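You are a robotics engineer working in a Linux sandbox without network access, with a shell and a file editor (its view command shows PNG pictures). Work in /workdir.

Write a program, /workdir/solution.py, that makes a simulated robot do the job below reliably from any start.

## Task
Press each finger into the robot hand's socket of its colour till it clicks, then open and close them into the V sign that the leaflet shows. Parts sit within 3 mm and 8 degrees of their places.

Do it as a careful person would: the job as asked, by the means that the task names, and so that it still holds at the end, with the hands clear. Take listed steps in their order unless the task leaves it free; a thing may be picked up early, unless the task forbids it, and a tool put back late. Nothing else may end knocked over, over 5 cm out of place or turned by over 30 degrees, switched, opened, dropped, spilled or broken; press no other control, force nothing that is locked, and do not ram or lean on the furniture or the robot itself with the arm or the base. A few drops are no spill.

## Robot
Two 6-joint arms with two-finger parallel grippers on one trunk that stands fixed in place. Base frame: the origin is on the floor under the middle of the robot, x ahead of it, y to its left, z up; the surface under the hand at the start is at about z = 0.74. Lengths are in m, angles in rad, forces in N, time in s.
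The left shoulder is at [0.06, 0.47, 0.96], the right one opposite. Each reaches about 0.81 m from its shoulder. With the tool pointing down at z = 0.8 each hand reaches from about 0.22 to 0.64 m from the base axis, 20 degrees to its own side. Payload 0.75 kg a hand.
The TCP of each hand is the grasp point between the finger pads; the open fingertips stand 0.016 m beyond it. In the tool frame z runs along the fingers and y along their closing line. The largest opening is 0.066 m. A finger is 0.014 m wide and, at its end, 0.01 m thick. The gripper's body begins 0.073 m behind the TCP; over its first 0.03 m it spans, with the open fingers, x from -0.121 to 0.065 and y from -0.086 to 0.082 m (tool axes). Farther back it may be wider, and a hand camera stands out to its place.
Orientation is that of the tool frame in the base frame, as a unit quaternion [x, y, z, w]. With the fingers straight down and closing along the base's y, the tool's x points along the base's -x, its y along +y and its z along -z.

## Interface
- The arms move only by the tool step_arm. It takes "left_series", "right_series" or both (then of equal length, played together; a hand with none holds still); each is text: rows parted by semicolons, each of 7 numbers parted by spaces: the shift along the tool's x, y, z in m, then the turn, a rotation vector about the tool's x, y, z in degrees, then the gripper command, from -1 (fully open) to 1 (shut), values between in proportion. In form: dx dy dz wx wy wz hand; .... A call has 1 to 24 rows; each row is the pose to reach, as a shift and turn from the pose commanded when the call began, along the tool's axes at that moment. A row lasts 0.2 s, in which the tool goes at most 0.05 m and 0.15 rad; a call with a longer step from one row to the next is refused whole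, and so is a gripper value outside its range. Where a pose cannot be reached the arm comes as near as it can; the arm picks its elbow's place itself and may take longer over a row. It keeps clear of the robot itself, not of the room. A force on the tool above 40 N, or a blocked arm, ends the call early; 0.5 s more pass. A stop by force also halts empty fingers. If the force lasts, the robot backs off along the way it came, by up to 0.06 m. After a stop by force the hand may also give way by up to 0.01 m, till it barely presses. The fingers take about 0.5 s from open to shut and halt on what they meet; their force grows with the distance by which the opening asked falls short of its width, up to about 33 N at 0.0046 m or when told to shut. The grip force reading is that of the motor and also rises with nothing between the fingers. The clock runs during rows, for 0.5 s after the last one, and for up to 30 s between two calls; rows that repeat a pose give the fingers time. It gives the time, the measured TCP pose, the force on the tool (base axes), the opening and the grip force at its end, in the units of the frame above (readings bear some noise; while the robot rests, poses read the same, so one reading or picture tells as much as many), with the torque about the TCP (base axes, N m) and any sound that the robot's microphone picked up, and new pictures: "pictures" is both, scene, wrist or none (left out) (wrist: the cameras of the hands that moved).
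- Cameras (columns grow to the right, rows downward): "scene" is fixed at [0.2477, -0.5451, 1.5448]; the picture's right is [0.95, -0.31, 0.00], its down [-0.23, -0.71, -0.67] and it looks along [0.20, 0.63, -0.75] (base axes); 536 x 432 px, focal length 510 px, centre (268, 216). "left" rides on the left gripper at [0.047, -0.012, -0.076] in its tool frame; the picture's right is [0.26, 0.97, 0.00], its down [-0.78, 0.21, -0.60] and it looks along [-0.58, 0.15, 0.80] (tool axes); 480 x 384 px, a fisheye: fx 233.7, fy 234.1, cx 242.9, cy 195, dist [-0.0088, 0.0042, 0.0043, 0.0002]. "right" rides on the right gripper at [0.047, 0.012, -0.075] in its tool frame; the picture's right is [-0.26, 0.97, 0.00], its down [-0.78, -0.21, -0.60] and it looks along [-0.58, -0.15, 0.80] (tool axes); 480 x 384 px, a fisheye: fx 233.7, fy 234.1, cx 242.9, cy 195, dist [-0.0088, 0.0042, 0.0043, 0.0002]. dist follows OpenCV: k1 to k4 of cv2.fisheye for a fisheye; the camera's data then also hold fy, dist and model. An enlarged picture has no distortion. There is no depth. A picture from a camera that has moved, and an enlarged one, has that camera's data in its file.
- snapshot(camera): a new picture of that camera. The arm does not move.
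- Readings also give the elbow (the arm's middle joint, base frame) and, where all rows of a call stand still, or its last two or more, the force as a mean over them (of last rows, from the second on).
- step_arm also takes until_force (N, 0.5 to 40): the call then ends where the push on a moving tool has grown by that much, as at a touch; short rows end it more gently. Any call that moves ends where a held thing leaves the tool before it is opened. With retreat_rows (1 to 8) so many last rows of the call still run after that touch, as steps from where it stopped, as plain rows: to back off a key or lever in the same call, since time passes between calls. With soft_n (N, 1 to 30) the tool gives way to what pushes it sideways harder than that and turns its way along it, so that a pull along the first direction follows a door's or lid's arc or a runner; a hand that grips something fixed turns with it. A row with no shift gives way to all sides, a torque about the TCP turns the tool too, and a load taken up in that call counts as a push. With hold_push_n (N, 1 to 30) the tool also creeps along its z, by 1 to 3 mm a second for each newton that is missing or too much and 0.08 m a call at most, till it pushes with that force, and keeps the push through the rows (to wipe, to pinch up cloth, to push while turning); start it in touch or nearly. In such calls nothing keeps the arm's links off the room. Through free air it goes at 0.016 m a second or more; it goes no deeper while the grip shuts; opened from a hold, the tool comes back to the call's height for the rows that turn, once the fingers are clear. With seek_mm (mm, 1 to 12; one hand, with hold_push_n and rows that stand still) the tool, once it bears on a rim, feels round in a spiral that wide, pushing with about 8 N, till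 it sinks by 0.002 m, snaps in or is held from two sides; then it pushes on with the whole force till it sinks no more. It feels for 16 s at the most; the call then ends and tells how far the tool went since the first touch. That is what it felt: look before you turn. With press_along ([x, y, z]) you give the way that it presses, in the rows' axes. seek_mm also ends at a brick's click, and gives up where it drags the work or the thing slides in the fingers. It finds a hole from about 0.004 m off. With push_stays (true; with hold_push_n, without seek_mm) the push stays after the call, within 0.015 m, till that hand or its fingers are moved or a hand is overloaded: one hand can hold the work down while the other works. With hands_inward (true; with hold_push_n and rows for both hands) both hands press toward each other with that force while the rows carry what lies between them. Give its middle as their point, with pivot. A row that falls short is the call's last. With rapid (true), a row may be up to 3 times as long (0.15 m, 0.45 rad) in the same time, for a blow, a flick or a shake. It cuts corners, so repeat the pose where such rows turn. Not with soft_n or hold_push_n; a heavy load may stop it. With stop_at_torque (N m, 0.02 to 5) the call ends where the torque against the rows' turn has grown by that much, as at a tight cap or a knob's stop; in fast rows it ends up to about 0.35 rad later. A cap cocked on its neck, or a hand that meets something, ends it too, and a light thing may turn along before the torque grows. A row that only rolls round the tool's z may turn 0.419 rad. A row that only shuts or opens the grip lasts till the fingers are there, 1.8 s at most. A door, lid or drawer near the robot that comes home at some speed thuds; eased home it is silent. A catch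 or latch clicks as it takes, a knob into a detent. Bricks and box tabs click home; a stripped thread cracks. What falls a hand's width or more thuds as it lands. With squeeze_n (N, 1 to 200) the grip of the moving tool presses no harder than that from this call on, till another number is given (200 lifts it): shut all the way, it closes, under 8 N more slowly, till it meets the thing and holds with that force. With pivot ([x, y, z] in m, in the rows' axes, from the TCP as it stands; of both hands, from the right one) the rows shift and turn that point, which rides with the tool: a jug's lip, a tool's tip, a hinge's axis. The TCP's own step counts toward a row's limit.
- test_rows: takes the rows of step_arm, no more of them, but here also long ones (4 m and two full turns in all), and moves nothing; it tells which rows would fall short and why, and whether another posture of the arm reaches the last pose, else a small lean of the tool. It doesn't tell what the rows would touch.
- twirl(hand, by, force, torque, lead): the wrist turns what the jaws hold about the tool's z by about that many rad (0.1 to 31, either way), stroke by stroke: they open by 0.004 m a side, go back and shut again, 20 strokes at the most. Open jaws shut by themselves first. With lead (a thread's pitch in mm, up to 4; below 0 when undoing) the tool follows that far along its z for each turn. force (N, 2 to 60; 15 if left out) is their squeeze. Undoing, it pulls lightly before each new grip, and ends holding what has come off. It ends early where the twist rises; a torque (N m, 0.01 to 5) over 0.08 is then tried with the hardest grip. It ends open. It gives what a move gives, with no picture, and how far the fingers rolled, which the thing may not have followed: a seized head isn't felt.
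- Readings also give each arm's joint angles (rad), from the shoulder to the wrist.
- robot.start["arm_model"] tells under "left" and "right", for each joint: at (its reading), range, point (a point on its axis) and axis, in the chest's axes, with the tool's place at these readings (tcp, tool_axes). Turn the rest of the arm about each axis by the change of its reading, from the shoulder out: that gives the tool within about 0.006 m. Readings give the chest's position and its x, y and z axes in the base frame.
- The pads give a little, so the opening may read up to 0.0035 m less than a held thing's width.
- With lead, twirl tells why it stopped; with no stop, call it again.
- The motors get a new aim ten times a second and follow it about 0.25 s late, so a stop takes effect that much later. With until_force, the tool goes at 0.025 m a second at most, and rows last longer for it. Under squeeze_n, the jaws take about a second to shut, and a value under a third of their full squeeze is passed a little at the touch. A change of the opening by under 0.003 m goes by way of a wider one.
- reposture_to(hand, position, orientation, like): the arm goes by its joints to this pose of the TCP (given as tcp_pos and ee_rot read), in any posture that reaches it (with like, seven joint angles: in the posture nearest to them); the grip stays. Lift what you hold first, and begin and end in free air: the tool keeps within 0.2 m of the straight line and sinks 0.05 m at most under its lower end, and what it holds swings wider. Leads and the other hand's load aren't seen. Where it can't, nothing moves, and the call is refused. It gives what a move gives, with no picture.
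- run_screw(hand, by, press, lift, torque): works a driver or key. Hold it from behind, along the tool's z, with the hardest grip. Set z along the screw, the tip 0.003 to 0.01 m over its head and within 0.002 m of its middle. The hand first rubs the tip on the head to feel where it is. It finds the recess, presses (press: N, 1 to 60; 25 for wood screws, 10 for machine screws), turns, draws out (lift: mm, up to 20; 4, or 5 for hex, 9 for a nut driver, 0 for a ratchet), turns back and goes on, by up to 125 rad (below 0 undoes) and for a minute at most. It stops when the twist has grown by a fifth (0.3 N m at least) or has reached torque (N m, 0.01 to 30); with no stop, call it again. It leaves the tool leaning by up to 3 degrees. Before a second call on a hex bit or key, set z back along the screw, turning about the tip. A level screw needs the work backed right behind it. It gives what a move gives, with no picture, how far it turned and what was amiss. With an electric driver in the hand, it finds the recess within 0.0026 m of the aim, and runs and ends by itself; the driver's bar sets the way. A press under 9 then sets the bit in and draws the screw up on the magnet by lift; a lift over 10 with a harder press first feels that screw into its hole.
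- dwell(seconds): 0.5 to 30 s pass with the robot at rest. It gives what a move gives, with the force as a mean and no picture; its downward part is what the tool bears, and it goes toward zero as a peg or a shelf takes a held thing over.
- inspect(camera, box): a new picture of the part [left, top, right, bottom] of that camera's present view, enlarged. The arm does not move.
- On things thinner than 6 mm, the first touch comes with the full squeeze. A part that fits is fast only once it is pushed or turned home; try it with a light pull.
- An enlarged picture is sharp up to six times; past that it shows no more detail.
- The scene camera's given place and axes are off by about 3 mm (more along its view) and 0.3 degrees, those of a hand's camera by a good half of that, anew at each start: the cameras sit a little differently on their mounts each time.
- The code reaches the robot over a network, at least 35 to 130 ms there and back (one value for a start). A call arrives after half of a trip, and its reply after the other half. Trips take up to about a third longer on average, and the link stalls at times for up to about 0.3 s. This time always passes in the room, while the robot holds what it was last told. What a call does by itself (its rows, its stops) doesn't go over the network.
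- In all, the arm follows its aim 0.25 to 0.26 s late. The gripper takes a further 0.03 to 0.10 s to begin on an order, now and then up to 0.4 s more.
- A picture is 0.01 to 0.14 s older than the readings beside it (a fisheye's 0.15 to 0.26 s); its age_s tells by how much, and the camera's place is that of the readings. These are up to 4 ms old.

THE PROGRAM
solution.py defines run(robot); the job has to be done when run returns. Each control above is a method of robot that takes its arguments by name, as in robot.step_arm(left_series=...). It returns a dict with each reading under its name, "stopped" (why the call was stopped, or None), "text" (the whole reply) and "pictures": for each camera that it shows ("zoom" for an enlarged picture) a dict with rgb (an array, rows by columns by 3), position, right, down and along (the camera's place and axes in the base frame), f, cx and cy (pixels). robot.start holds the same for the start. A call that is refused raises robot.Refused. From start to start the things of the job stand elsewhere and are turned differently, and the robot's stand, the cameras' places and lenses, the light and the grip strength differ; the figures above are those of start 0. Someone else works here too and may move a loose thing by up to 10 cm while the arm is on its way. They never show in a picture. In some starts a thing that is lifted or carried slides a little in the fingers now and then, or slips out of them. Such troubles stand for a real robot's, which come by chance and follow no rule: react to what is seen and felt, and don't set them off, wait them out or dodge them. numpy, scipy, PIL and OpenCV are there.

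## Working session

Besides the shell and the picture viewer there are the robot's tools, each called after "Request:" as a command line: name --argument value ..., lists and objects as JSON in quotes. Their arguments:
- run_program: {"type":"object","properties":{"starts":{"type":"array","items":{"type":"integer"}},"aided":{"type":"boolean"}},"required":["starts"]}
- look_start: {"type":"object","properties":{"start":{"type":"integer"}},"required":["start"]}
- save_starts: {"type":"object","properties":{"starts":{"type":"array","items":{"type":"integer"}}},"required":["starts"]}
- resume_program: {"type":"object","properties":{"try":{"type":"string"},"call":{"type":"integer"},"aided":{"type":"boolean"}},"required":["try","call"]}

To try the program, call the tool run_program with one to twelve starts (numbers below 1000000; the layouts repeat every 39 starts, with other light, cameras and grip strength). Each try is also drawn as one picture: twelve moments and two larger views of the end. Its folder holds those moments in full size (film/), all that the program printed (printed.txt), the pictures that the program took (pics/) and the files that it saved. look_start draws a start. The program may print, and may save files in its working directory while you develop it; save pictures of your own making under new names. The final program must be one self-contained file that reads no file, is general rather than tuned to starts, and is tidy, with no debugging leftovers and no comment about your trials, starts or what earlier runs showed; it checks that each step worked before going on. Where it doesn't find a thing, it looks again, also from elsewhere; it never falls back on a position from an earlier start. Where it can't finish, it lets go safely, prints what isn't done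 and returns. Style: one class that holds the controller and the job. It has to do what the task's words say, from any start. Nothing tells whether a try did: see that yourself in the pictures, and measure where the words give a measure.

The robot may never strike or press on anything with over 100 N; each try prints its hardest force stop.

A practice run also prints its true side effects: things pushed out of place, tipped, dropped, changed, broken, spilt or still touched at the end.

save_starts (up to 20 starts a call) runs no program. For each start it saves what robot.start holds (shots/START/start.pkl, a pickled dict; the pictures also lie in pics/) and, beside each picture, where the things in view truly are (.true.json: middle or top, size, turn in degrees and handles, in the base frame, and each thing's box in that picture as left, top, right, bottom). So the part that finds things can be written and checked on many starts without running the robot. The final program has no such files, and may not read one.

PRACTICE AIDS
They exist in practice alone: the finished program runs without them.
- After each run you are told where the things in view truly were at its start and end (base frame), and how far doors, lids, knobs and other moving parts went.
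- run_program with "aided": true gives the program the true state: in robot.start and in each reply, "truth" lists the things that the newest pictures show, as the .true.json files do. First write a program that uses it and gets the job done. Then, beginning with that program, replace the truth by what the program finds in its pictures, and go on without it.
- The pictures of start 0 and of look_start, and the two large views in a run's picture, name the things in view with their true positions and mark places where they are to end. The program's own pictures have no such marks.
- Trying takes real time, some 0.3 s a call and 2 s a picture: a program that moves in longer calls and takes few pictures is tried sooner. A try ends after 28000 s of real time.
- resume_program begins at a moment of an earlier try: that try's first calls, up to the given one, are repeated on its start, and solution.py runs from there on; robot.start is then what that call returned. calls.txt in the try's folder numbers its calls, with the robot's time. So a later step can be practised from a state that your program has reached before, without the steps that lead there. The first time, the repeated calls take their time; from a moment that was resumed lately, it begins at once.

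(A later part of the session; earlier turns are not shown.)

```bash
cd /workdir && cat src/f_room.py src/g_grips.py src/m_job.py
```

```text
# ---------------------------------------------------------------- keeping clear
# A box is a 4 x 4 array: its pose above, and in the last row its half sizes and the gap to keep round it.

def boxes(*spans, gap=0.0):
    """Boxes from spans (x0, x1, y0, y1, z0, z1) in mm."""
    spans = np.array(spans, float).reshape(-1, 3, 2) * MM
    out = np.tile(np.eye(4), (len(spans), 1, 1))
    out[:, :3, 3], out[:, 3, :3], out[:, 3, 3] = spans.mean(2), np.abs(np.diff(spans)[..., 0]) / 2, gap * MM
    return out


def moved(T, group, gap=0.0):
    out = group.copy()
    out[:, :3] = T[:3, :3] @ group[:, :3]
    out[:, :3, 3] += T[:3, 3]
    out[:, 3, 3] += gap * MM
    return out


def clearance(A, B, enough=0.04):
    """The least spare distance between two groups of boxes, by separating axes; at most enough."""
    reach = [np.linalg.norm(group[:, 3, :3], axis=1) + group[:, 3, 3] for group in (A, B)]
    offset = B[None, :, :3, 3] - A[:, None, :3, 3]
    i, j = np.nonzero((offset ** 2).sum(2) < (reach[0][:, None] + reach[1] + enough) ** 2)
    if not len(i):
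        return enough
    a, b, back = A[i, 3, :3], B[j, 3, :3], A[i, :3, :3].transpose(0, 2, 1)
    R, t = back @ B[j, :3, :3], back @ offset[i, j, :, None]
    size, m, n = np.abs(R), [1, 2, 0], [2, 0, 1]
    faces_a = np.abs(t[..., 0]) - a - (size * b[:, None]).sum(2)
    faces_b = np.abs((t * R).sum(1)) - b - (size * a[..., None]).sum(1)
    edges = (np.abs(t[:, n] * R[:, m] - t[:, m] * R[:, n]) - a[:, m, None] * size[:, n] - a[:, n, None] * size[:, m]
             - b[:, None, m] * size[:, :, n] - b[:, None, n] * size[:, :, m])
    edges = np.where(size < 0.999, edges / np.sqrt(np.maximum(1 - R ** 2, 1e-6)), -np.inf)
    gaps = np.c_[faces_a, faces_b, edges.reshape(-1, 9)].max(1) - A[i, 3, 3] - B[j, 3, 3]
    return min(gaps.min(), enough)


def unpierced(poses, group, points):
    """Indices of the poses at which a group of unturned boxes has none of the points in it: a quick first test."""
    axes = poses[:, :3, :3].transpose(2, 0, 1)
    local = (axes @ points.T - (axes * poses[:, :3, 3]).sum(2, keepdims=True)).astype(np.float32)
    free = np.ones(len(poses), bool)
    for box in group.astype(np.float32):
        x, y, z = [np.abs(local[k] - box[k, 3]) < box[3, k] + box[3, 3] for k in range(3)]
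        free &= ~(x & y & z).any(1)
    return np.flatnonzero(free)


HAND_BOXES = boxes((-50, 50, -13, 13, -60, 0), (-42, 42, -17, 17, -98, -60), (51, 77, -37, -11, -78, -62),
                   (20, 76, -36, 8, -85, -78), (-34, 34, -34, 34, -140, -98), (-76, 76, -68, 68, -156, -140))
HOLDER_BOXES = boxes((-115, 115, -17, 33, -36, 0))
WRIST_BOXES = boxes((-21, 21, -86, 86, -98, -73), (-32, 32, -86, 86, -106, -96), (28, 65, -24, 24, -100, -73),
                    (-121, -68, -28, 28, -130, -76), (-70, 28, -24, 24, -130, -104), (-38, 38, -38, 38, -220, -130), gap=3)
JAW_BOXES = boxes(*[(-half, half, 0, thick, back, front) for front, back, half, thick in (
    (16, 11, 7.5, 10), (11, 5, 9.5, 10.5), (5, -2, 12, 12), (-2, -9, 14.5, 14), (-9, -17, 17.5, 16), (-17, -26, 20.5, 19.5),
    (-26, -38, 25, 24), (-38, -73, 28, 27))])


def jaw_boxes(opening):
    return np.concatenate([moved(T, JAW_BOXES) for _, T in jaws(np.eye(4), opening)])


@functools.cache
def gripper_boxes(opening):
    return np.concatenate([jaw_boxes(opening), WRIST_BOXES])


def arm_boxes(arm, joints, carried):
    """The arm's links, with boxes that ride on its tool."""
    shoulder, elbow, _, tool = links(arm, joints)
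    return np.concatenate([moved(tool, carried), moved(shoulder, LINK_BOXES), moved(elbow, LINK_BOXES)])


def as_body(group):
    corners = np.array(list(itertools.product((-1, 1), repeat=3)))
    return body(*[solid(carry(box, corners * box[3, :3]) / MM, BLACK, spacing=500) for box in group])


LINK_BOXES = boxes((-38, 38, -38, 38, -20, 320), gap=10)
WRIST, LINK = as_body(WRIST_BOXES), as_body(LINK_BOXES)


def finger_boxes(name, T, bends):
    """One group of boxes for the base and one for each segment."""
    shape = FINGERS[name]
    groups = [np.concatenate([boxes((-8, 8, -8.9, 8.9, 0, 8.7), (-5.8, 5.8, -4.5, 4.5, -14, 0)),
                              moved(shape.hinge, boxes((-9.2, 9.2, -8.2, 8.2, -9, 7)))])]
    groups += [boxes((-9.2, 9.2, -8.2, 8.2, 9, length / MM + 7)) for length in shape.lengths[:-1]]
    groups.append(boxes((-8.8, 8.8, -8.3, 8.3, 9, shape.lengths[-1] / MM - 3)))
    return [moved(S, group) for S, group in zip(segments(name, T, bends), groups)]


# ---------------------------------------------------------------- ways to hold and to push a finger

SHUT, HELD, OPEN, AJAR, WIDE = 0.0, 15 * MM, 29 * MM, 48 * MM, 66 * MM
BITE = inv(JAW_MIDDLE) @ shift(z=-8 * MM)
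DOWN = spin(Y, 180)
CLOSED, SLACK, LIMIT = 86.5, 5, 8
SIGN = {"red": (0, 0), "yellow": (0, 0), "blue": (CLOSED, CLOSED), "green": (CLOSED, CLOSED), "orange": (CLOSED,)}


def backed(T, *distances):
    """Tool poses drawn back along the tool by these distances in mm."""
    return [T @ shift(z=-d * MM) for d in distances]


@functools.cache
def grips(name, bends, short=0):
    """The tool poses, in a finger's frame, at which the jaws can close on it, short mm less deeply than is usual."""
    shape, parts = FINGERS[name], segments(name, np.eye(4), bends)
    knuckle, collar = shape.hinge @ shift(z=2.5 * MM), shift(z=7 * MM)
    end, shaft = parts[-1] @ shift(z=shape.lengths[-1] - 9 * MM), parts[1] @ shift(z=21 * MM)
    spots = [(knuckle, X, 0), (collar, Y, 1), (end, X, 0.6), (shaft, X, 0.6), (end, Y, 0.8), (shaft, Y, 0.8)]
    spots.append((parts[2], X, 0.3) if len(bends) > 1 else (end @ shift(z=3 * MM) @ spin(X, 5), X, 1.2))
    own, found = np.concatenate(finger_boxes(name, np.eye(4), bends)), []
    for (spot, axis, cost), tilt in itertools.product(spots, range(0, 360, 10)):
        for flip in (0, 180):
            T = spot @ spin(axis, tilt) @ spin(Z, flip + 90 * axis[0]) @ DOWN @ BITE @ shift(z=-short * MM)
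            if clearance(moved(T, gripper_boxes(19.5 * MM)), own, MM) > 0.1 * MM and all(
                    clearance(moved(B, gripper_boxes(OPEN)), own, 3 * MM) > 2 * MM for B in backed(T, 15, 35)):
                found.append(SimpleNamespace(T=T, tilt=tilt, cost=cost + np.linalg.norm(spot[:3, 3]) / 0.05))
    return found


def by_the_tip(name, bends, T):
    """Whether the jaws at T hold a curled finger by its tip, so that its hinges would give way when it is pressed in."""
    tip = segments(name, np.eye(4), bends)[-1] @ shift(z=FINGERS[name].lengths[-1])
    return bends[-1] > 45 and apart(tip, T @ inv(BITE))[0] < 20 * MM


def palm_grips(bare):
    """The tool poses, in the hand's frame, that hold its palm: from the side or, while it is bare, from above."""
    spots = [(-33, -52, tilt, 3) for tilt in range(-100, -30, 10)] + [(2, -18, tilt, 0) for tilt in range(-60, 61, 10) if bare]
    return [SimpleNamespace(T=shift(x * MM, 0, z * MM) @ spin(Y, tilt) @ spin(Z, flip) @ DOWN @ BITE, above=not cost,
                            cost=cost + abs(tilt) / 40) for x, z, tilt, cost in spots for flip in (0, 180)]


def squeeze_between(A, B):
    """A cost for how close two grippers come when one takes a finger over from the other; infinite if too close."""
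    if A[:3, 2] @ B[:3, 2] > 0.75 or np.linalg.norm(A[:3, 3] - B[:3, 3]) < 20 * MM:
        return np.inf
    gap = 15 * MM
    for a, b in [(0, 0), (0, 25), (25, 0), (0, 60), (60, 0)]:
        gap = clearance(moved(*backed(A, a), gripper_boxes(OPEN)), moved(*backed(B, b), gripper_boxes(OPEN)), gap)
        if gap < 5 * MM:
            return np.inf
    return 12 * MM / gap - 0.8


def tool_turns(tilts, sides, rolls):
    """Tool orientations that lean from straight down by these angles, to so many sides and with so many rolls."""
    return np.array([spin(Z, side) @ spin(Y, tilt) @ spin(Z, roll - side) @ DOWN for tilt in tilts
                     for side in range(0, 360, 360 // sides if tilt else 360) for roll in range(0, 360, 360 // rolls)])


MEETINGS = (np.array([shift(*at) for at in itertools.product(
    (0.33, 0.38, 0.43), (-0.12, -0.06, 0, 0.06, 0.12), (0.92, 0.98, 1.04, 1.1))])[:, None]
    @ tool_turns((0, 25, 50, 75), 12, 12)).reshape(-1, 4, 4)
WATCH_TURNS = tool_turns((0, 15, 30, 45, 60), 12, 18)
PUSH_TURNS = tool_turns((0, 10, 20, 32, 45, 60, 75), 18, 18)


@functools.cache
def pinch_holds(sideways, lag):
    """Tool poses round a segment with the jaws on its sides or on its front and back, each with this lag and a cost."""
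    axis, bite = X if sideways else Y, DOWN @ BITE
    rows = [(spin(axis, tilt) @ spin(Z, flip + 90 * sideways) @ spin(X, lean) @ bite @ shift(aside * MM, 0, -MM),
             lag, (lean / 12) ** 2 + lag / 2 + abs(aside) / 8)
            for tilt, flip, lean, aside in itertools.product(range(0, 360, 10), (0, 180), (0, -10, 10, -20, 20), (0, -4, 4))]
    return [np.array(column) for column in zip(*rows)]


def pinches(name, bends, goal, part):
    """A family of strokes that hold the far end of a segment and take the hinges to the goal.

    at(angles) gives the tool's pose for each stroke in the hand's frame. With one hinge to move, the segment may
    turn between jaws that hold its sides; else the tool turns with it.
    """
    def end(angles):
        return segments(name, shape.socket, angles)[part] @ shift(z=along)

    def at(angles):
        slip = np.tile(np.eye(4), (len(turns), 1, 1))
        slip[:, :3, :3] = Rotation.from_euler("x", lag * sum((bends - angles)[:part]), True).as_matrix()
        return end(angles) @ slip @ turns

    shape = FINGERS[name]
    last = part == len(shape.lengths)
    along = shape.lengths[part - 1] - 12 * MM * last
    holds = [(True, lag) for lag in ((0.55, 0.8, 1) if part == 1 else (0,))] + [(False, 0)] * last
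    turns, lag, cost = map(np.concatenate, zip(*[pinch_holds(*hold) for hold in holds]))
    from_above = (end(bends) @ turns)[:, 2, 2] < 0.2
    turns, lag, cost = turns[from_above], lag[from_above], cost[from_above]
    return SimpleNamespace(at=at, goal=goal, part=part, away=None, opening=np.full(len(turns), OPEN), firm=lag == 0,
                           levers=along * DEG * (np.arange(len(bends)) == part - 1),
                           cost=cost + np.arccos(-at(bends)[:, 2, 2]) / 3)


def pushes(name, bends, goal, part, short):
    """A family of strokes that push a segment, short mm from its far end, with the shut jaws or with one open jaw."""
    shape, sense = FINGERS[name], np.sign(sum((goal - bends)[:part]))
    tips = np.array([[[x, y, z] for y in ys for x, z in ((7, 16), (-7, 16), (10, 8), (-10, 8))]
                     for ys in ((-10, 10), (33, 43), (-43, -33))]) * MM + JAW_MIDDLE[:3, 3]

    def face(angles):
        return segments(name, shape.socket, angles)[part] @ shift(0, sense * 8.3 * MM, shape.lengths[part - 1] - short * MM)

    turns = PUSH_TURNS[PUSH_TURNS[:, :3, 2] @ face(goal)[:3, 1] * sense < 0.2]
    turn, tip, aside = [index.ravel() for index in np.meshgrid(np.arange(len(turns)), np.arange(3), (0, -5, 5))]
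    turns, corners = turns[turn], np.einsum("nij,nkj->nki", turns[turn, :3, :3], tips[tip])

    def at(angles):
        surface, T = face(angles), turns.copy()
        normal = sense * surface[:3, 1]
        height = corners @ normal
        lowest = height.min(1, keepdims=True)
        share = np.exp((lowest - height) / (1.5 * MM))
        touch = np.einsum("nk,nki->ni", share / share.sum(1, keepdims=True), corners)
        T[:, :3, 3] = (surface[:3, 3] + np.outer(aside * MM, surface[:3, 0]) - touch
                       + (touch @ normal - lowest[:, 0])[:, None] * normal)
        return T

    return SimpleNamespace(at=at, goal=goal, part=part, away=lambda angles: sense * face(angles)[:3, 1],
                           opening=np.where(tip, WIDE, SHUT), firm=np.zeros(len(tip), bool),
                           levers=DEG * np.array([max(sum(shape.lengths[k:part]) - short * MM, 0) for k in range(len(bends))]),
                           cost=np.abs(aside) / 10 + np.arccos(-turns[:, 2, 2]) + 0.2 * (tip > 0) + short / 30)


def stand_off(family, angles):
    """The tool poses that lead away from a stroke's touch: just clear of the finger, then farther back."""
    T = family.at(angles)
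    if family.away:
        T = shift(*8 * MM * family.away(angles)) @ T
    return backed(T, 0, 24)


def strokes(name, bends):
    """Families of strokes that take a seated finger nearer to the sign; those that leave more to do cost more.

    Between straight neighbours there is no room for the jaws, so a tip is curled and uncurled with the finger
    leaning half forward.
    """
    def offer(kind, part, goal, cost, *details):
        families.append(kind(name, bends, np.array(goal, float), part, *details))
        families[-1].cost += cost

    families, goal, base, tip = [], SIGN[name], bends[0], bends[-1]
    if len(bends) == 1:
        for short in 12, 22, 32:
            offer(pushes, 1, goal, 0, short)
        offer(pinches, 1, goal, 1)
    elif goal[1] == CLOSED and abs(tip - CLOSED) < (LIMIT if base > 62 else SLACK - 1):
        offer(pushes, 1, (CLOSED, tip), 0, 3)
        offer(pinches, 1, (CLOSED, tip), 1)
    elif goal[1] == CLOSED and base < 25:
        for lean, cost in (70, 0), (50, 0.5):
            offer(pushes, *((2, (lean, tip), cost, 10) if tip < 45 else (1, (lean, tip), cost, 3)))
    elif goal[1] == CLOSED:
        for lean, curl in itertools.product((30, 40, 50), [CLOSED + 1] + [tip + step for step in (45, 25) if tip + step < 75]):
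            offer(pinches, 2, (lean, curl), (CLOSED + 1 - curl) / 20)
        offer(pinches, 1, (45 if base > 62 else 80, tip), 6)
    elif tip < 20:
        for short in 10, 20:
            offer(pushes, 2, goal, 0, short)
        if base > 35:
            offer(pinches, 2, (max(base - 30, 30), 3), 3)
            offer(pinches, 1, (max(base - 40, 30), tip), 3)
    elif base > 65:
        for lean, cost in (45, 0), (55, 0.6):
            offer(pinches, 1, (lean, tip), cost)
    else:
        for lean, curl in itertools.product((40, 50, 60, 70, 85), [8] + [tip - step for step in (45, 25) if tip - step > 12]):
            offer(pinches, 2, (lean, curl), (curl - 8) / 20 + max(lean - 50, 0) / 15)
    return families


# ---------------------------------------------------------------- the job

PASS, EASY, HOPELESS = 2.0, 8.0, 24.0
HANDY, HANDY_TURNS = np.array([0.43, 0.09, TABLE + 156 * MM]), {-90: 0, -60: 0.3, 180: 0.2, -30: 1}
ROOMY = 18 * MM
FOUND, SURE, CLEAR = 0.45, 0.6, 0.7
SLIPPED, GRIPPED = ((1.5, 6, 1.5), (3, 1, 3), (3, 1)), ((0.7, 1.5, 0.7), (0.8, 0.5, 0.8), (2, 0.5))
SEATED = (0, 0, 5)
ORDERS = [("blue", "yellow", "green", "red", "orange"), ("blue", "yellow", "green", "orange", "red"),
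          ("orange", "blue", "yellow", "green", "red")]
CURLED = ("blue", "yellow")
SIDES = ("left", "right")
OTHER = {"left": "right", "right": "left"}
PARKED = {"left": shift(0.3, 0.45, 1.1) @ DOWN, "right": shift(0.3, -0.45, 1.1) @ DOWN}
LOOKOUTS = [shift(*at) @ spin(Y, -tilt) @ DOWN for *at, tilt in (
    (0.35, 0.12, 1.1, 12), (0.4, 0.09, 1.08, 28), (0.3, 0.22, 1.1, 0), (0.3, 0.06, 1.08, 5))]
STANDS = {"hand": SimpleNamespace(body=HAND, boxes=HAND_BOXES, height=156 * MM),
          "holder": SimpleNamespace(body=HOLDER, boxes=HOLDER_BOXES, height=36 * MM)}
BELIEF = {"left": slice(0, 6), "right": slice(6, 12), "hand": slice(12, 15), "holder": slice(15, 18)}


class Setback(Exception):
    """A step did not work out."""


class NoWay(Setback):
    """A step can't be made with things standing as they do."""


def cheapest(options, judge, count=1, leeway=0.0):
    """The count options with the least total of their own cost and judge(option), or within a leeway of the least."""
    found = []
    for option in sorted(options, key=lambda o: o.cost):
        if not np.isfinite(option.cost) or len(found) >= count and option.cost + leeway > found[count - 1].total:
            break
        option.total = option.cost + judge(option)
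        if np.isfinite(option.total):
            found = sorted(found + [option], key=lambda o: o.total)
    return found[:count]


class Job:
    """The controller and the job: it knows where things are, plans the steps, and makes and checks them."""

    def __init__(self, robot):
        self.robot, self.now = robot, robot.start
        self.arms = {side: arm_geometry(self.now["arm_model"][side], np.array(self.now["chest position"])) for side in SIDES}
        self.lead = {side: np.zeros(6) for side in SIDES}
        self.opening = {side: WIDE for side in SIDES}
        self.frames = {"nowhere": shift(z=-10), **{name: np.eye(4) for name in ("table", *SIDES)}}
        self.fingers = {name: SimpleNamespace(on="holder", T=shape.slot @ spin(X, 3 * (name in CURLED)),
                                              bends=np.full(len(shape.lengths), 85.0 * (name in CURLED)))
                        for name, shape in FINGERS.items()}
        self.room = moved(shift(z=TABLE), boxes((-300, 900, -900, 900, -100, 102), (220, 900, -900, 900, 0, 220)))
        self.belief = np.zeros(18)
        self.doubt = np.diag([0.8, 0.8, 0.8, 3, 2, 4] * 2 + [1] * 6) ** 2 * DEG ** 2
        self.believe("hand", shift(0.45, 0.15), 100, 180)
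        self.believe("holder", shift(0.45, -0.15), 100, 180)
        self.lenses = self.now["pictures"]
        self.mounts = {side: camera_mount(self.lenses[side], self.reading(side), self.now[side + "_grip_width"])
                       for side in SIDES}
        self.clicked, self.ground, self.shunned = set(), [], []
        self.busy, self.chance = SIDES[0], np.random.default_rng(0)
```

```bash
cd /workdir && cat src/p_plan.py src/p_plan2.py
```

```text
    # ------------------------------------------------------------ what is where

    def reading(self, side):
        return pose(Rotation.from_quat(self.now[side + "_ee_rot"]).as_rotvec(), self.now[side + "_tcp_pos"])

    def joints(self, side):
        """An arm's joint angles: those of its motors and the errors learned so far."""
        return posture(self.arms[side], self.reading(side)) + self.belief[BELIEF[side]]

    def tool(self, side):
        return links(self.arms[side], self.joints(side))[-1]

    def upright(self, name, belief):
        x, y, turn = belief[BELIEF[name]]
        return pose(Z * turn, (x, y, TABLE + STANDS[name].height))

    def believe(self, name, T, millimetres, degrees):
        """Takes a stand's place afresh, with how far that may be off."""
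        part = BELIEF[name]
        self.belief[part] = *T[:2, 3], heading(T) * DEG
        self.doubt[part], self.doubt[:, part] = 0, 0
        self.doubt[part, part] = np.diag([millimetres * MM, millimetres * MM, degrees * DEG]) ** 2
        self.frames[name] = self.upright(name, self.belief)

    def learn(self, side, name, focus):
        """A Kalman step on the arm's joint errors and a stand's place, from where the arm's camera has just seen it."""
        def surprise(belief):
            expected = inv(links(arm, motors + belief[BELIEF[side]])[-1]) @ self.upright(name, belief)
            return np.r_[carry(seen, point) - carry(expected, point), turn_of(seen @ inv(expected))]

        arm, motors = self.arms[side], posture(self.arms[side], self.reading(side))
        seen, point = inv(self.tool(side)) @ self.frames[name], carry(inv(self.frames[name]), focus)
        part, belief, noise = BELIEF[name], self.belief, np.diag([2.5 * MM] * 3 + [0.8 * DEG] * 3) ** 2
        self.doubt[part, part] += np.diag([0.7 * MM, 0.7 * MM, 0.3 * DEG]) ** 2
        for _ in range(4):
            H = np.array([surprise(belief) - surprise(belief + d) for d in 1e-5 * np.eye(18)]).T * 1e5
            news, weigh = surprise(belief) + H @ (belief - self.belief), np.linalg.inv(H @ self.doubt @ H.T + noise)
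            if news @ weigh @ news > 25:
                self.doubt[part, part] += np.diag([10 * MM, 10 * MM, 4 * DEG]) ** 2
            else:
                belief = self.belief + self.doubt @ H.T @ weigh @ news
        if belief is not self.belief:
            self.belief, self.doubt = belief, self.doubt - self.doubt @ H.T @ weigh @ H @ self.doubt
        self.level()
        self.frames[name] = self.tool(side) @ seen

    def frame(self, name):
        """The pose of a stand, the table or an arm's tool, as the latest look has corrected it."""
        return self.frames[name] @ self.tool(name) if name in SIDES else self.frames[name]

    def place_of(self, name):
        return self.frame(self.fingers[name].on) @ self.fingers[name].T

    def offset(self, name):
        """A finger's pose relative to its seat."""
        return inv(self.frames["hand"] @ FINGERS[name].socket) @ self.place_of(name)

    def assign(self, name, on, T):
        """Notes what now bears a finger, and its pose there."""
        self.fingers[name] = SimpleNamespace(on=on, T=T, bends=self.fingers[name].bends)

    def notice(self, reply):
        """Takes in what a reply tells of the held fingers: a click into a socket, or empty jaws."""
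        for name in filter(None, map(self.load, SIDES)):
            if "heard: snap" in reply["text"] and np.linalg.norm(self.offset(name)[:3, 3]) < 20 * MM:
                self.clicked.add(name)
            if self.now[self.fingers[name].on + "_grip_width"] < 10 * MM and name not in self.clicked:
                self.assign(name, "nowhere", self.place_of(name))
                raise Setback("the %s finger slipped out" % name)
        return reply

    def fence_in(self):
        """Keeps the arms off the robot's base, the table, what lies beside the work and the leaflets behind it."""
        corners = np.array(list(itertools.product((-1, 1), (-1, 1), (0,))))
        self.ground += [carry(self.frames["hand"], corners * [0.07, 0.062, 0]),
                        carry(self.frames["holder"], corners * [0.115, 0.025, 0] + [0, 0.008, 0])]
        xy = np.vstack(self.ground) / MM
        right, left = xy[:, 1].min() - 70, max(xy[:, 1].max() + 70, 130)
        leaflet = moved(shift(xy[:, 0].max() * MM + 0.01, 0, TABLE) @ spin(Y, 17), boxes((0, 300, -900, 900, 0, 300)))
        self.room = np.concatenate([leaflet, moved(shift(z=TABLE), boxes(
            (-300, 185, -900, 900, 0, 102), (230, 900, left, 900, 0, 80), (230, 900, -900, right, 0, 90),
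            (0, 900, -900, 900, -100, 0)))])

    def level(self):
        """Drops the corrections of the latest looks, which hold only near the pose that they were taken from."""
        self.frames.update({name: self.upright(name, self.belief) for name in STANDS})
        self.frames.update({name: np.eye(4) for name in ("table", *SIDES)})

    def load(self, side):
        """The finger that an arm holds, or None."""
        return next((name for name, f in self.fingers.items() if f.on == side), None)

    def carried(self, side):
        """Boxes of a gripper and the finger that it holds, in its tool's frame."""
        name = self.load(side)
        load = finger_boxes(name, self.fingers[name].T, self.fingers[name].bends) if name else []
        return np.concatenate([gripper_boxes(HELD if load else self.opening[side]), *load])

    def arm_room(self, side, gap):
        return moved(self.frames[side], arm_boxes(self.arms[side], self.joints(side), self.carried(side)), gap)

    def obstacles(self, without=None, near=(), gap=8):
        """Boxes of all that stands on the table. Things get a gap in mm, unless a camera has them near."""
        groups = [(name, stand.boxes) for name, stand in STANDS.items()]
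        groups += [(f.on, np.concatenate(finger_boxes(name, f.T, f.bends)))
                   for name, f in self.fingers.items() if name != without and f.on not in SIDES]
        return np.concatenate([self.room, *(moved(self.frames[on], group, gap * (on not in near)) for on, group in groups)])

    # ------------------------------------------------------------ planning

    def effort(self, side, poses):
        """The arm's strain over runs of tool poses (... x steps x 4 x 4), and more near postures that brought trouble."""
        joints = posture(self.arms[side], np.asarray(poses))
        jumps = np.abs(np.diff(joints, axis=-2)).max((-1, -2), initial=0) > 1.2
        cost = strain(self.arms[side], joints) + sum(
            3 * np.exp(-((joints - shunned) ** 2).sum(-1) / 0.35 ** 2) for arm, shunned in self.shunned if arm == side)
        return np.where(jumps, np.inf, cost.max(-1))

    def tightness(self, side, stages, obstacles):
        """A cost for how close the arm comes to obstacles in stages of (tool pose, boxes on the tool)."""
        arm, gap = self.arms[side], 20 * MM
        for T, carried in stages:
            gap = clearance(arm_boxes(arm, posture(arm, T), carried), obstacles, gap)
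            if gap < 1.5 * MM:
                return np.inf
        return 6 * MM / gap - 0.3

    def blindness(self, side, T, opening, points, focus):
        """A cost for how little of these points, and most of those near the focus, an arm's camera would see."""
        mount, weight = self.mounts[side], 1 / (1 + ((points - focus) ** 2).sum(1) / 0.05 ** 2)
        seen = weight @ in_view(self.lenses[side], T @ mount, points, jaws(T, opening)) / weight.sum()
        return max(0.5 / seen - 0.8, 0) if seen > 0.15 else np.inf

    def vantage(self, side, points, blockers, preference, distance=0.18, gap=15):
        """A tool pose in open space from which an arm's camera sees most of the points, or None.

        preference(rays) gives a cost for the directions in which it may look at them.
        """
        def judge(option):
            spare = clearance(arm_boxes(self.arms[side], posture(self.arms[side], option.T), self.carried(side)), obstacles)
            if spare < ROOMY:
                return np.inf
            camera = option.T @ self.mounts[side]
            seen = in_view(self.lenses[side], camera, points, blockers + jaws(option.T, WIDE), 11 * MM).mean()
            return 4 * (1 - seen) + 20 * (0.04 - spare) if seen > 0.5 else np.inf

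        obstacles = np.concatenate([self.obstacles(gap=gap), self.arm_room(OTHER[side], 25)])
        sights = np.array([carry(self.mounts[side], (distance + more) * unit(Z - 0.2 * Y)) for more in (0, 0.06, 0.13)])
        poses = np.repeat(WATCH_TURNS[:, None], len(sights), 1)
        poses[..., :3, 3] = points.mean(0) - np.einsum("nij,kj->nki", WATCH_TURNS[:, :3, :3], sights)
        poses = poses.reshape(-1, 4, 4)
        rays = points.mean(0) - (poses @ self.mounts[side])[:, :3, 3]
        cost = self.effort(side, poses[:, None]) + np.linalg.norm(rays, axis=1) / 0.15 + preference(unit(rays))
        best = cheapest([SimpleNamespace(T=T, cost=c) for T, c in zip(poses, cost)], judge, leeway=0.2)
        return best[0].T if best else None

    def rate(self, side, choices, stages, obstacles):
        """The grips with which an arm gets through stages(grip), a list of (tool pose, opening), best first."""
        options = [SimpleNamespace(side=side, grip=grip, stages=stages(grip)) for grip in choices]
        for option in options:
            option.cost = option.grip.cost / 2 + self.effort(side, [T for T, _ in option.stages])
        return cheapest(options, lambda o: self.tightness(side, [(T, gripper_boxes(w)) for T, w in o.stages], obstacles), 200)

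    def picks(self, name, side, choices):
        """Ways to take a finger from where it is."""
        def stages(grip):
            T = self.place_of(name) @ grip.T
            return [*[(B, OPEN) for B in backed(T, 0, 26)], *[(shift(z=up) @ T, HELD) for up in (0, 0.026)]]

        return self.rate(side, choices, stages, self.obstacles(name, near=[self.fingers[name].on]))

    def places(self, name, side, choices):
        """Ways to set a finger into its socket."""
        def stages(grip):
            T = self.frames["hand"] @ FINGERS[name].socket @ grip.T
            return [*[(B, OPEN) for B in backed(T, 0, 24)], *[(shift(z=up) @ T, HELD) for up in (0, 0.02, 0.04)]]

        options = self.rate(side, choices, stages, self.obstacles(name, near=["hand"]))
        points, seat = carry(self.frames["hand"], HAND.point[::25]), (self.frames["hand"] @ FINGERS[name].socket)[:3, 3]
        for option in options:
            option.total += 0.5 * (1 + option.stages[0][0][2, 2]) + self.blindness(side, *option.stages[-2], points, seat)
            option.total += 4 * by_the_tip(name, self.fingers[name].bends, option.grip.T)
        return sorted((o for o in options if np.isfinite(o.total)), key=lambda o: o.total)

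    def meeting(self, give, take):
        """Where a finger can pass from one arm's grip to the other's, or None."""
        def judge(option):
            A, B = [arm_boxes(self.arms[o.side], posture(self.arms[o.side], option.T @ o.grip.T), gripper_boxes(OPEN))
                    for o in (give, take)]
            if min(clearance(A[-2:], B), clearance(A, B[-2:])) < 0.02:
                return np.inf
            return sum(self.tightness(o.side, [(T, gripper_boxes(OPEN)) for T in backed(option.T @ o.grip.T, 0, 70)], obstacles)
                       for o in (give, take))

        obstacles, places = self.obstacles(gap=35), MEETINGS @ inv(take.grip.T)
        cost = sum(self.effort(o.side, np.stack(backed(places @ o.grip.T, 0, 70), 1)) for o in (give, take))
        cost += np.linalg.norm(MEETINGS[:, :3, 3] - [0.38, 0, 0.98], axis=1) / 0.3
        best = cheapest([SimpleNamespace(T=places[i], cost=cost[i]) for i in np.argsort(cost)[:200]], judge)
        return best[0] if best else None

    def route(self, name, limit=np.inf):
        """The cheapest chain of grips that takes a finger into its socket, passing it from arm to arm as needed."""
        def judge(pair):
            cost = squeeze_between(pair.start.grip.T, pair.next.grip.T)
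            pair.meeting = self.meeting(pair.start, pair.next) if np.isfinite(cost) else None
            return cost + max(pair.meeting.total - 1, 0) if pair.meeting else np.inf

        f = self.fingers[name]
        choices = grips(name, tuple(f.bends.round()))
        if f.on in SIDES:
            starts = [SimpleNamespace(side=f.on, grip=SimpleNamespace(T=inv(f.T), cost=0), total=0.0)]
        else:
            firsts = grips(name, tuple(f.bends.round()), 4) if f.on == "table" else choices
            starts = [start for side in SIDES for start in self.picks(name, side, firsts)]
        plans = [SimpleNamespace(start=start, next=None, total=start.total + place.total)
                 for start in starts for place in self.places(name, start.side, [start.grip])]
        ends = []
        for passes in (1, 2, 3):
            limit = min([limit] + [plan.total for plan in plans])
            if limit < PASS * passes + 2 or not starts:
                break
            if passes == 1:
                ends = [place for side in SIDES for place in self.places(name, side, choices)]
            else:
                ends = [SimpleNamespace(side=side, grip=grip, total=grip.cost / 2 + PASS + best.total, next=best.end)
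                        for side in SIDES for grip in choices if grip.tilt % 30 == 0
                        for best in cheapest([SimpleNamespace(end=end, cost=end.total) for end in ends if end.side != side],
                                             lambda o: squeeze_between(grip.T, o.end.grip.T))]
            pairs = [SimpleNamespace(start=start, next=end, cost=start.total + PASS + end.total)
                     for start in starts for end in ends if start.side != end.side]
            plans += cheapest([pair for pair in pairs if pair.cost < limit], judge)
        return min(plans, key=lambda plan: plan.total, default=None)

    def stroke_plan(self, name, limit=np.inf):
        """The best next stroke on a seated finger, with the arm to make it."""
        hand, bends = self.frames["hand"], self.fingers[name].bends
        obstacles, points = self.obstacles(name, near=["hand"]), carry(hand, HAND.point[::25])
        others = np.vstack([carry(T, thing.point[::70]) for thing, T in self.shown(
            {"hand": hand}, {other: f for other, f in self.fingers.items() if f.on == "hand" and other != name})])

        def judge(option):
            family, poses = option.family, option.poses
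            carried = gripper_boxes(option.opening)
            for k, (T, parts) in enumerate(zip(poses, family.parts)):
                touching = 1 < k < 6
                if clearance(moved(T, carried), np.concatenate(parts), 3 * MM) < (-3 if touching and family.away else 2) * MM:
                    return np.inf
                if touching and not family.away and clearance(
                        moved(T, gripper_boxes(HELD)), np.concatenate(parts[:family.part]), 3 * MM) < 1.5 * MM:
                    return np.inf
            cost = self.tightness(option.side, [(T, carried) for T in poses], obstacles)
            if np.isfinite(cost):
                at_work = option.opening if family.away else HELD
                cost += self.blindness(option.side, poses[0], option.opening, points, poses[2][:3, 3])
                cost += self.blindness(option.side, poses[5], at_work, family.points, poses[5][:3, 3])
            return cost

        options = []
        for family in strokes(name, bends):
            path = np.linspace(bends, family.goal, 4)
            stages = [*stand_off(family, bends)[::-1], *map(family.at, path), *stand_off(family, family.goal)]
            poses = hand @ np.stack(stages, 1)
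            family.parts = [finger_boxes(name, hand @ FINGERS[name].socket, path[k]) for k in (0, 0, 0, 1, 2, 3, 3, 3)]
            family.points = np.vstack([carry(T, part.point[::20]) for part, T in zip(
                FINGERS[name].bodies, segments(name, hand @ FINGERS[name].socket, family.goal))][1:])
            for side in SIDES:
                cost = family.cost + self.effort(side, poses)
                for opening in set(family.opening):
                    able = np.flatnonzero((cost < limit) & (family.opening == opening))
                    for k in (5, 2):
                        able = able[unpierced(poses[able, k], gripper_boxes(opening), others)]
                    options += [SimpleNamespace(side=side, family=family, index=i, poses=poses[i], opening=opening,
                                                cost=cost[i]) for i in able]
        return next(iter(cheapest(options, judge, leeway=0.8)), None)

    def hold_for(self, start, end):
        """The best way to hold the hand's palm and slide it from one place to another, or None."""
        def stages(grip):
            return [(T, AJAR) for T in backed(self.frames["hand"] @ grip.T, 0, 40)]

        here, options = self.frames["hand"], {}
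        way = np.array([between(start, end, t) for t in np.linspace(0, 1, 9)])
        for side in SIDES:
            choices = [grip for grip in palm_grips(all(f.on != "hand" for f in self.fingers.values()))
                       if not self.load(side) and np.isfinite(self.effort(side, way @ grip.T))]
            for self.frames["hand"] in way[::4]:
                for option in self.rate(side, choices, stages, self.obstacles(near=["hand"])):
                    options.setdefault((side, id(option.grip)), []).append(option)
        self.frames["hand"] = here
        return min((max(found, key=lambda o: o.total) for found in options.values() if len(found) == 3),
                   key=lambda o: o.total, default=None)

    def slides(self, place):
        """Where the hand is let go on its way to a place, once for each grip that this takes, and a cost."""
        best = [], np.inf
        for count in (1, 2, 3):
            if count < best[1]:
                stops = [between(self.frames["hand"], place, k / count) for k in range(count + 1)]
                holds = [self.hold_for(*leg) for leg in zip(stops, stops[1:])]
                cost = sum(0.6 + hold.total / 3 if hold else np.inf for hold in holds)
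                best = (stops[1:], cost) if cost < best[1] else best
        return best

    def other_places(self):
        """Places to which the hand has a free way, each with a cost: close by, or ahead of the robot and facing it."""
        here, rack = self.frames["hand"], moved(self.frames["holder"], HOLDER_BOXES, 15)
        ways = np.zeros(3), HANDY - here[:3, 3], (here - self.frames["holder"])[:3, 3]
        ways = 36 * MM * unit(np.array(ways) * [1, 1, 0])
        places = [(2.5, shift(*way) @ here @ spin(Z, turn)) for way in ways for turn in (0, -24, 24) if turn or way.any()]
        places += [(2 + cost, shift(*HANDY + [x, y, 0]) @ spin(Z, turn)) for turn, cost in HANDY_TURNS.items()
                   for x in (-0.03, 0.03) for y in (-0.06, 0, 0.06, 0.12)]
        lying = [finger_boxes(name, self.place_of(name), f.bends) for name, f in self.fingers.items() if f.on == "table"]
        in_the_way = np.concatenate([self.room[:-1], rack, *itertools.chain(*lying)])
        least, free = min(clearance(moved(here, HAND_BOXES), in_the_way), 0) - MM, []
        for cost, T in places:
            if all(clearance(moved(between(here, T, t), HAND_BOXES), in_the_way) > least for t in np.linspace(0, 1, 9)):
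                cramped = 0.07 - clearance(moved(T, HAND_BOXES), rack, 0.07)
                free.append((cost + np.dot(apart(here, T), (5, 0.3)) + 15 * cramped, T))
        return sorted(free, key=lambda place: place[0])

    def rehearsal(self, order):
        """What is left of the job with this order of fingers: (planner, usual cost, finger, all fingers' states before)."""
        fingers, steps = dict(self.fingers), []
        for name in order:
            if name not in self.clicked:
                steps.append((self.route, 6.5, name, fingers))
                fingers = {**fingers, name: SimpleNamespace(on="hand", T=FINGERS[name].socket, bends=fingers[name].bends)}
        for name in SIGN:
            while name in order and np.abs(fingers[name].bends - SIGN[name]).max() > LIMIT:
                steps.append((self.stroke_plan, 3, name, fingers))
                bends = strokes(name, fingers[name].bends)[0].goal
                fingers = {**fingers, name: SimpleNamespace(on="hand", T=FINGERS[name].socket, bends=bends)}
        return steps

    def foresee(self):
        """The moves of the hand and the order of the fingers with which the arms get through the job most easily."""
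        def excess(steps, total, known):
            def key(step):
                return step[2], *((f.on, *f.bends) for f in step[3].values())

            for step in sorted(steps, key=lambda step: -stumbles.get(key(step), 0)):
                planner, usual, name, self.fingers = step
                if key(step) not in known:
                    plan = planner(name, usual + best.total - cost)
                    known[key(step)] = max(plan.total - usual, 0) if plan else np.inf
                    stumbles[key(step)] = 0.7 * stumbles.get(key(step), 0) + min(known[key(step)], 3)
                total += known[key(step)]
                if total >= best.total:
                    break
            return total

        here, fingers, stumbles = self.frames["hand"], self.fingers, {}
        orders = [sorted((name for name in order if fingers[name].on != "nowhere"),
                         key=lambda name: fingers[name].on not in SIDES) for order in ORDERS]
        rehearsals, places = [self.rehearsal(order) for order in orders], [(0, here)] + self.other_places()
        for ceiling in EASY, HOPELESS:
            best = SimpleNamespace(total=ceiling, stops=[], order=orders[0])
            for cost, place in places:
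                if cost + 2.5 > best.total:
                    break
                stops, trouble = self.slides(place) if cost else ([], 0)
                self.frames["hand"], cost, known = place, cost + trouble, {}
                for order, steps in zip(orders, rehearsals):
                    total = excess(steps, cost, known) if cost + 1.5 < best.total else np.inf
                    if total < best.total:
                        best = SimpleNamespace(total=total, stops=stops, order=order)
                        log('   better %.1f cost %.1f slides %d'%(total,cost,len(stops)), place[:2,3].round(2), round(heading(place)), order[0],order[3], ' '.join('%s %.1f'%(k[0][:2],v) for k,v in known.items() if v>0.2))
                self.frames["hand"], self.fingers = here, fingers
            if best.total < ceiling:
                break
        return best
```

```bash
cd /workdir && cat src/q_moves.py src/r_look.py src/r_survey.py
```

```text
    # ------------------------------------------------------------ moving

    def send(self, side, aims, **options):
        """Sends an arm's motors through these joint aims, one a row."""
        arm, grip = self.arms[side], np.clip(1 - 2 * self.opening[side] / WIDE, -1, 1)
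        aimed = {s: self.joints(s) + self.lead[s] for s in SIDES}
        first, *poses = [links(arm, aim - self.belief[BELIEF[side]])[-1] for aim in (aimed[side], *aims)]
        rows = [(*D[:3, 3], *turn_of(D) / DEG, grip) for D in inv(first) @ np.array(poses)]
        series = "; ".join(" ".join("%.5f" % value for value in row) for row in rows)
        self.now, self.busy = self.robot.step_arm(**{side + "_series": series}, **options), side
        short = self.now["stopped"] or "out of reach" in self.now["text"]
        aimed[side] = self.joints(side) if short else aims[-1]
        self.lead = {s: aimed[s] - self.joints(s) for s in SIDES}
        self.notice(self.now)
        if short:
            raise Setback("the %s arm %s" % (side, "met something" if self.now["stopped"] else "fell short"))

    def follow(self, side, path, **options):
        """Takes an arm along a path of joint angles, with its aim ahead by what friction and sag hold back."""
        arm = self.arms[side]
        for i in range(0, len(path), 20):
            at, aims = self.joints(side), []
            lead = self.lead[side] = np.clip(self.lead[side], *dead_band(arm, at))
            for joints in path[i:i + 20]:
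                lead, at = np.clip(lead + 8 * (joints - at), *dead_band(arm, joints)), joints
                aims.append(joints + lead)
            self.send(side, aims + aims[-1:], **options)
            self.lead[side] = lead

    def go(self, side, poses, step=12 * MM, tolerance=None, **options):
        """Moves the tool in straight lines through these poses, and tries again till it is within a tolerance of the last."""
        for _ in range(4 if tolerance else 1):
            path = [between(A, B, t) for A, B in zip([self.tool(side), *poses], poses)
                    for n in [1 + int(max(np.array(apart(A, B)) / (step, 4 * step)))] for t in np.arange(1, n + 1) / n]
            joints = posture(self.arms[side], np.array([self.tool(side), *path]))
            if np.abs(np.diff(joints, axis=0)).max() > 0.6 or np.isinf(strain(self.arms[side], joints[-1], spare=0)):
                raise Setback("the %s arm can't reach" % side)
            self.follow(side, joints[1:], **options)
            poses = poses[-1:]
            if tolerance and apart(self.tool(side), poses[0])[0] < tolerance:
                break

    def jaws_to(self, side, opening, squeeze=200):
        self.opening[side] = opening
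        self.send(side, [self.joints(side) + self.lead[side]] * 2, squeeze_n=squeeze)

    def way_out(self, side, T, carried, obstacles):
        """Tool poses that lead from T to open space, mostly backward and up."""
        def gap(P):
            joints = posture(arm, P)
            return clearance(arm_boxes(arm, joints, carried), obstacles) if np.isfinite(strain(arm, joints, 0.06)) else -np.inf

        arm, way = self.arms[side], []
        back = -T[:3, 2]
        moves = [10 * MM * unit(ahead + aside) for ahead in (back, Z) for aside in (0, X, -X, Y, -Y, Z)] + [-10 * MM * X]
        while gap(T) < ROOMY and len(way) < 16:
            T = max((shift(*move) @ T for move in moves), key=lambda P: gap(P) + 0.15 * (P - T)[:3, 3] @ (back + Z))
            way.append(T)
        return way

    def travel(self, side, T):
        """Takes an arm through open space to a pose, on a short way that keeps well clear."""
        def crowding(joints):
            gap = clearance(arm_boxes(arm, joints, carried), obstacles, 0.06)
            return 3 * (1 - gap / 0.06) ** 2 if gap > least and links(arm, joints)[-1][0, 3] > nearest else np.inf

        arm, carried = self.arms[side], self.carried(side)
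        obstacles = np.concatenate([self.obstacles(), self.arm_room(OTHER[side], 20)])
        poses = np.array([self.tool(side), T])
        ends = posture(arm, poses)
        least = min(ROOMY, *(clearance(arm_boxes(arm, end, carried), obstacles) for end in ends)) - 4 * MM
        for nearest in min(0.32, *poses[:, 0, 3]) - np.array([0.01, 0.04, 0.08]):
            stops = list(ends)
            for size in np.linspace(0.02, 0.3, 600):
                shares = self.chance.choice([0, 1, self.chance.random()]) + size * self.chance.normal(0, 0.5, 6)
                aside = size * (self.chance.normal(0, 0.5, 3) + Z * self.chance.random())
                joints = posture(arm, shift(*aside) @ links(arm, ends[0] + shares * (ends[1] - ends[0]))[-1])
                if np.isfinite(strain(arm, joints, 0.06)) and np.isfinite(crowding(joints)):
                    stops.append(joints)
            path = best_way(np.array(stops), crowding)
            if path is not None:
                return self.follow(side, path)
        self.shunned.append((side, ends[1]))
        raise Setback("no free way for the %s arm" % side)

    def withdraw(self, side):
        """Takes an arm from close to things out into open space."""
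        obstacles = np.concatenate([self.obstacles(gap=0), self.arm_room(OTHER[side], 0)])
        way = self.way_out(side, self.tool(side), self.carried(side), obstacles)
        if way:
            self.go(side, way, 20 * MM)

    def park(self, side):
        if apart(self.tool(side), PARKED[side])[0] > 0.03:
            self.travel(side, PARKED[side])

    # ------------------------------------------------------------ looking

    def close_up(self, side, focus, radius=0.09):
        """An enlarged picture from an arm's camera of what lies within a radius of a point."""
        lens = self.lenses[side]
        point = carry(inv(self.frame(side) @ self.mounts[side]), focus)
        half = np.clip(radius * lens["f"] / np.linalg.norm(point), 45, 1400 * radius)
        middle = np.clip(project(lens, point), half, np.array(lens["rgb"].shape[1::-1]) - half)
        box = [float(round(value)) for value in (*(middle - half), *(middle + half))]
        return {**self.notice(self.robot.inspect(camera=side, box=box))["pictures"]["zoom"], "eye": side}

    def overview(self, side):
        """All that an arm's camera now sees, and that camera's pose."""
        return {**self.robot.snapshot(camera=side)["pictures"][side], "eye": side}, self.frame(side) @ self.mounts[side]

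    def shown(self, frames, fingers):
        """(body, pose) pairs of the stands among these frames, and of these fingers."""
        pairs = [(STANDS[name].body, T) for name, T in frames.items() if name in STANDS]
        for name, f in fingers.items():
            pairs += zip(FINGERS[name].bodies, segments(name, frames[f.on] @ f.T, f.bends))
        return pairs

    def arm_shapes(self, side, tool):
        """(body, pose) pairs of an arm whose tool is seen at this pose, jaws first."""
        shoulder, elbow = links(self.arms[side], self.joints(side))[:2]
        return jaws(tool, self.now[side + "_grip_width"]) + [(WRIST, tool), (LINK, shoulder), (LINK, elbow)]

    def match(self, pictures, focus, loose, search=False):
        """Fits the loose frames and fingers to the pictures, turning them about the focus.

        loose tells for each how far it may be off: in degrees, in mm and, for a finger, in degrees at its hinges.
        For a finger these may differ from axis to axis of what bears it.
        """
        def state(x):
            frames, fingers = dict(before), dict(inside)
            for name in sorted(loose, key=FINGERS.__contains__):
                turn, slide, bends = np.split(x[slots[name]:][:len(spreads[name])] * spreads[name], [3, 6])
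                f = fingers.get(name)
                pivot = carry(inv(before[f.on]), focus) if f else focus
                nudge = pose(turn * DEG, pivot + slide * MM) @ shift(*-pivot)
                if f:
                    fingers[name] = SimpleNamespace(on=f.on, T=nudge @ f.T, bends=f.bends + bends)
                else:
                    frames[name] = nudge @ before[name]
            return frames, fingers

        def build(eye, x):
            frames, fingers = state(x)
            camera = inv(frames[eye] @ self.mounts[eye])
            return [(thing, camera @ T) for thing, T in self.shown({name: frames[name] for name in wanted}, fingers)]

        def blockers(eye, x):
            frames = state(x)[0]
            things = [pair for side in SIDES for pair in self.arm_shapes(side, frames[side])[:2 if side == eye else None]]
            things += self.shown({side: frames[side] for side in SIDES}, held)
            return [(thing, inv(frames[eye] @ self.mounts[eye]) @ T) for thing, T in things]

        before = {name: self.frame(name) for name in self.frames}
        inside = {name: f for name, f in self.fingers.items() if name in loose or f.on in loose}
        held = {name: f for name, f in self.fingers.items() if name not in inside and f.on in SIDES}
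        wanted = [name for name in before if name in loose or any(f.on == name for f in inside.values())]
        spreads = {name: np.r_[np.resize(turn, 3), np.resize(slide, 3), np.resize(bend, len(inside[name].bends) if bend else 0)]
                   for name, (turn, slide, *bend) in loose.items()}
        slots = dict(zip(spreads, np.cumsum([0, *map(len, spreads.values())])))
        size = sum(map(len, spreads.values()))
        views = [SimpleNamespace(picture=picture, size=size, build=functools.partial(build, picture["eye"]),
                                 blockers=functools.partial(blockers, picture["eye"])) for picture in pictures]
        result = fit(views, search)
        result.frames, result.fingers = state(result.x)
        log(*[] if vars(result).update(views=views, spread=np.concatenate([*spreads.values()])) else [], end='')
        owners = np.array([name for name in wanted if name in STANDS] + [name for name in inside for _ in FINGERS[name].bodies])
        owned = {name: owners[result.link] == name for name in set(owners)}
        result.shares = {name: (result.found @ own + 60 * FOUND) / (result.weight @ own + 60) for name, own in owned.items()}
        return result

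    def adopt(self, result):
        for name, f in result.fingers.items():
            self.fingers[name] = SimpleNamespace(on=f.on, T=f.T, bends=np.clip(f.bends, 0, 95))
        self.frames.update({name: T @ inv(self.tool(name)) if name in SIDES else T for name, T in result.frames.items()})

    def look(self, eyes, focus, loose, search=False):
        """Corrects the loose frames and fingers by pictures from these cameras; searches wider if they match poorly."""
        pictures = [self.close_up(eye, focus) for eye in eyes]
        result = self.match(pictures, focus, loose, search)
        if result.share < CLEAR:
            looser = {name: [2.5 * np.array(s) for s in spread] for name, spread in loose.items()}
            wider = self.match(pictures, focus, looser, True)
            result = wider if wider.score > 1.08 * result.score else result
        if result.share < FOUND:
            raise Setback("the %s camera doesn't find the %s" % (eyes[0], " and ".join(loose)))
        self.adopt(result)
        return result

    def watch(self, side, points, preference):
        """Takes an empty arm to where it sees these points on the hand. Tells whether there is such a place."""
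        other, focus = OTHER[side], points.mean(0)
        frames = {name: self.frame(name) for name in self.frames}
        blockers = self.shown(frames, self.fingers) + self.arm_shapes(other, frames[other])
        self.jaws_to(side, WIDE)
        T = self.vantage(side, points, blockers, preference)
        if T is None:
            return False
        self.travel(side, T)
        try:
            self.look([side], focus, {side: (3, 10), "hand": (0, 0)}, search=True)
        except Setback:
            return False
        return True

    # ------------------------------------------------------------ finding things

    def middle(self, name):
        return carry(self.frames[name], -Z * STANDS[name].height / 2)

    def recognise(self, side, name, anew=False):
        """Takes a close look at a stand, which may be turned half round from what is believed. Tells whether it is there."""
        T, focus, results = self.frames[name], self.middle(name), []
        picture = self.close_up(side, focus, 0.135)
        for turn in (0, 180):
            self.frames[name] = T @ spin(Z, turn)
            results.append(self.match([picture], focus, {name: (4, 12)}, True))
        best = max(results, key=lambda result: result.score)
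        if best.share > SURE:
            if anew or best is results[1]:
                self.believe(name, best.frames[name], 40, 10)
            self.adopt(best)
            self.learn(side, name, focus)
        self.level()
        return best.share > SURE

    def spot_stand(self, side, name):
        """Searches all that an arm's camera now sees for a stand. Tells whether it is there."""
        (picture, camera), height = self.overview(side), STANDS[name].height
        things = self.shown({name: np.eye(4)}, {finger: f for finger, f in self.fingers.items() if f.on == name})
        spots = np.array(list(itertools.product(np.arange(0.25, 0.7, 0.1), np.arange(-0.4, 0.41, 0.1), [TABLE + height])))
        places = [shift(*spot) @ spin(Z, turn) for spot in spots[in_view(picture, camera, spots - Z * height / 2, [])]
                  for turn in range(0, 360, 15)]
        for self.frames[name] in sweep(picture, camera, things, places, 25, 10 * MM):
            result = self.match([picture], self.middle(name), {name: (4, 10)}, True)
            self.frames[name] = result.frames[name]
            if result.share > 0.5 and result.score > 10 and self.recognise(side, name, anew=True):
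                return True
        self.level()
        return False

    def spot_finger(self, side, name):
        """Searches all that an arm's camera now sees for a finger that lies on the table. Tells whether it is there."""
        lost, (picture, camera) = self.fingers[name], self.overview(side)
        things, rests = list(zip(FINGERS[name].bodies, segments(name, np.eye(4), lost.bends))), resting(name, lost.bends)
        tinted = patches(picture, camera, FINGERS[name].tone)
        for patch in sorted(tinted, key=lambda patch: np.linalg.norm(patch - lost.T[:3, 3]))[:4]:
            picture, results = self.close_up(side, patch, 0.13), []
            places = [shift(*patch[:2], TABLE) @ spin(Z, turn) @ rest for rest in rests for turn in range(0, 360, 8)]
            for T in sweep(picture, camera, things, places, 6, 2 * MM):
                self.assign(name, "table", T)
                results.append(self.match([picture], patch, {name: (5, 3, 10)}, True))
            best = max(results, key=lambda result: result.score)
            if best.share > SURE and best.score > 10:
                self.adopt(best)
                f = self.fingers[name]
                f.T = shift(z=max(TABLE - finger_points(name, f.T, f.bends)[:, 2].min(), 0)) @ f.T
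                return True
        self.fingers[name] = lost
        return False

    def search(self, name, spot, last_seen):
        """Tries spot from where the nearer arm is, then from one lookout after another. Tells which arm succeeded, or None."""
        sides = SIDES if last_seen[1, 3] > 0 else SIDES[::-1]
        if spot(sides[0], name):
            return sides[0]
        for side in sides:
            mirror = np.diag([1, 1 if side == "left" else -1, 1, 1])
            self.park(OTHER[side])
            for lookout in LOOKOUTS:
                self.travel(side, mirror @ lookout @ mirror)
                if spot(side, name):
                    return side
        return None

    def locate(self, name):
        """Searches for a stand. If it has vanished during the work, its loose fingers are no longer expected on it."""
        side = self.search(name, self.spot_stand, self.frames[name])
        if side is None:
            for finger, f in self.fingers.items():
                if self.ground and f.on == name and finger not in self.clicked:
                    self.assign(finger, "nowhere", self.place_of(finger))
            raise Setback("the %s is nowhere to be seen" % name)
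        return side

    def revisit(self, side, name):
        """Takes an arm to a good view of a stand. Tells whether it is still there."""
        self.park(OTHER[side])
        points = carry(self.frames[name], STANDS[name].body.point[::40])
        T = self.vantage(side, points, [], lambda rays: 3 * np.abs(rays[:, 2] + 0.75), 0.28, 45)
        if T is not None:
            self.travel(side, T)
        return T is not None and self.recognise(side, name)

    def find(self, name):
        """Makes sure of a stand's place, and searches for it if it has gone. Tells which arm is left looking at it."""
        side = SIDES[int(self.frames[name][1, 3] < 0)]
        side = OTHER[side] if self.load(side) else side
        if not self.revisit(side, name):
            side = self.locate(name)
            self.fence_in()
        return side

    def take_stock(self, stand):
        """Finds a stand, and checks which of the loose fingers are on it."""
        side = self.find(stand)
        for name, f in self.fingers.items():
            if name not in self.clicked and f.on in (stand, "nowhere"):
                last_seen = self.place_of(name) if f.on == stand else f.T
                if f.on != stand:
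                    self.assign(name, stand, FINGERS[name].socket if stand == "hand" else FINGERS[name].slot)
                focus, loose = self.place_of(name)[:3, 3], {stand: (2, 5), name: (1.5, (0.5, 0.5, 2), 3)}
                result = self.match([self.close_up(side, focus, 0.135)], focus, loose, True)
                if result.shares[name] > (0.3 if f.on == stand else SURE):
                    self.adopt(result)
                else:
                    self.assign(name, "nowhere", last_seen)
        self.level()

    def survey(self):
        """Finds both stands and lets each arm see both, which also shows how far its joints read wrong."""
        for side in SIDES:
            self.jaws_to(side, WIDE)
        for name in STANDS:
            self.locate(name)
        self.fence_in()
        self.revisit("left", "holder")
        self.revisit("right", "hand")
```

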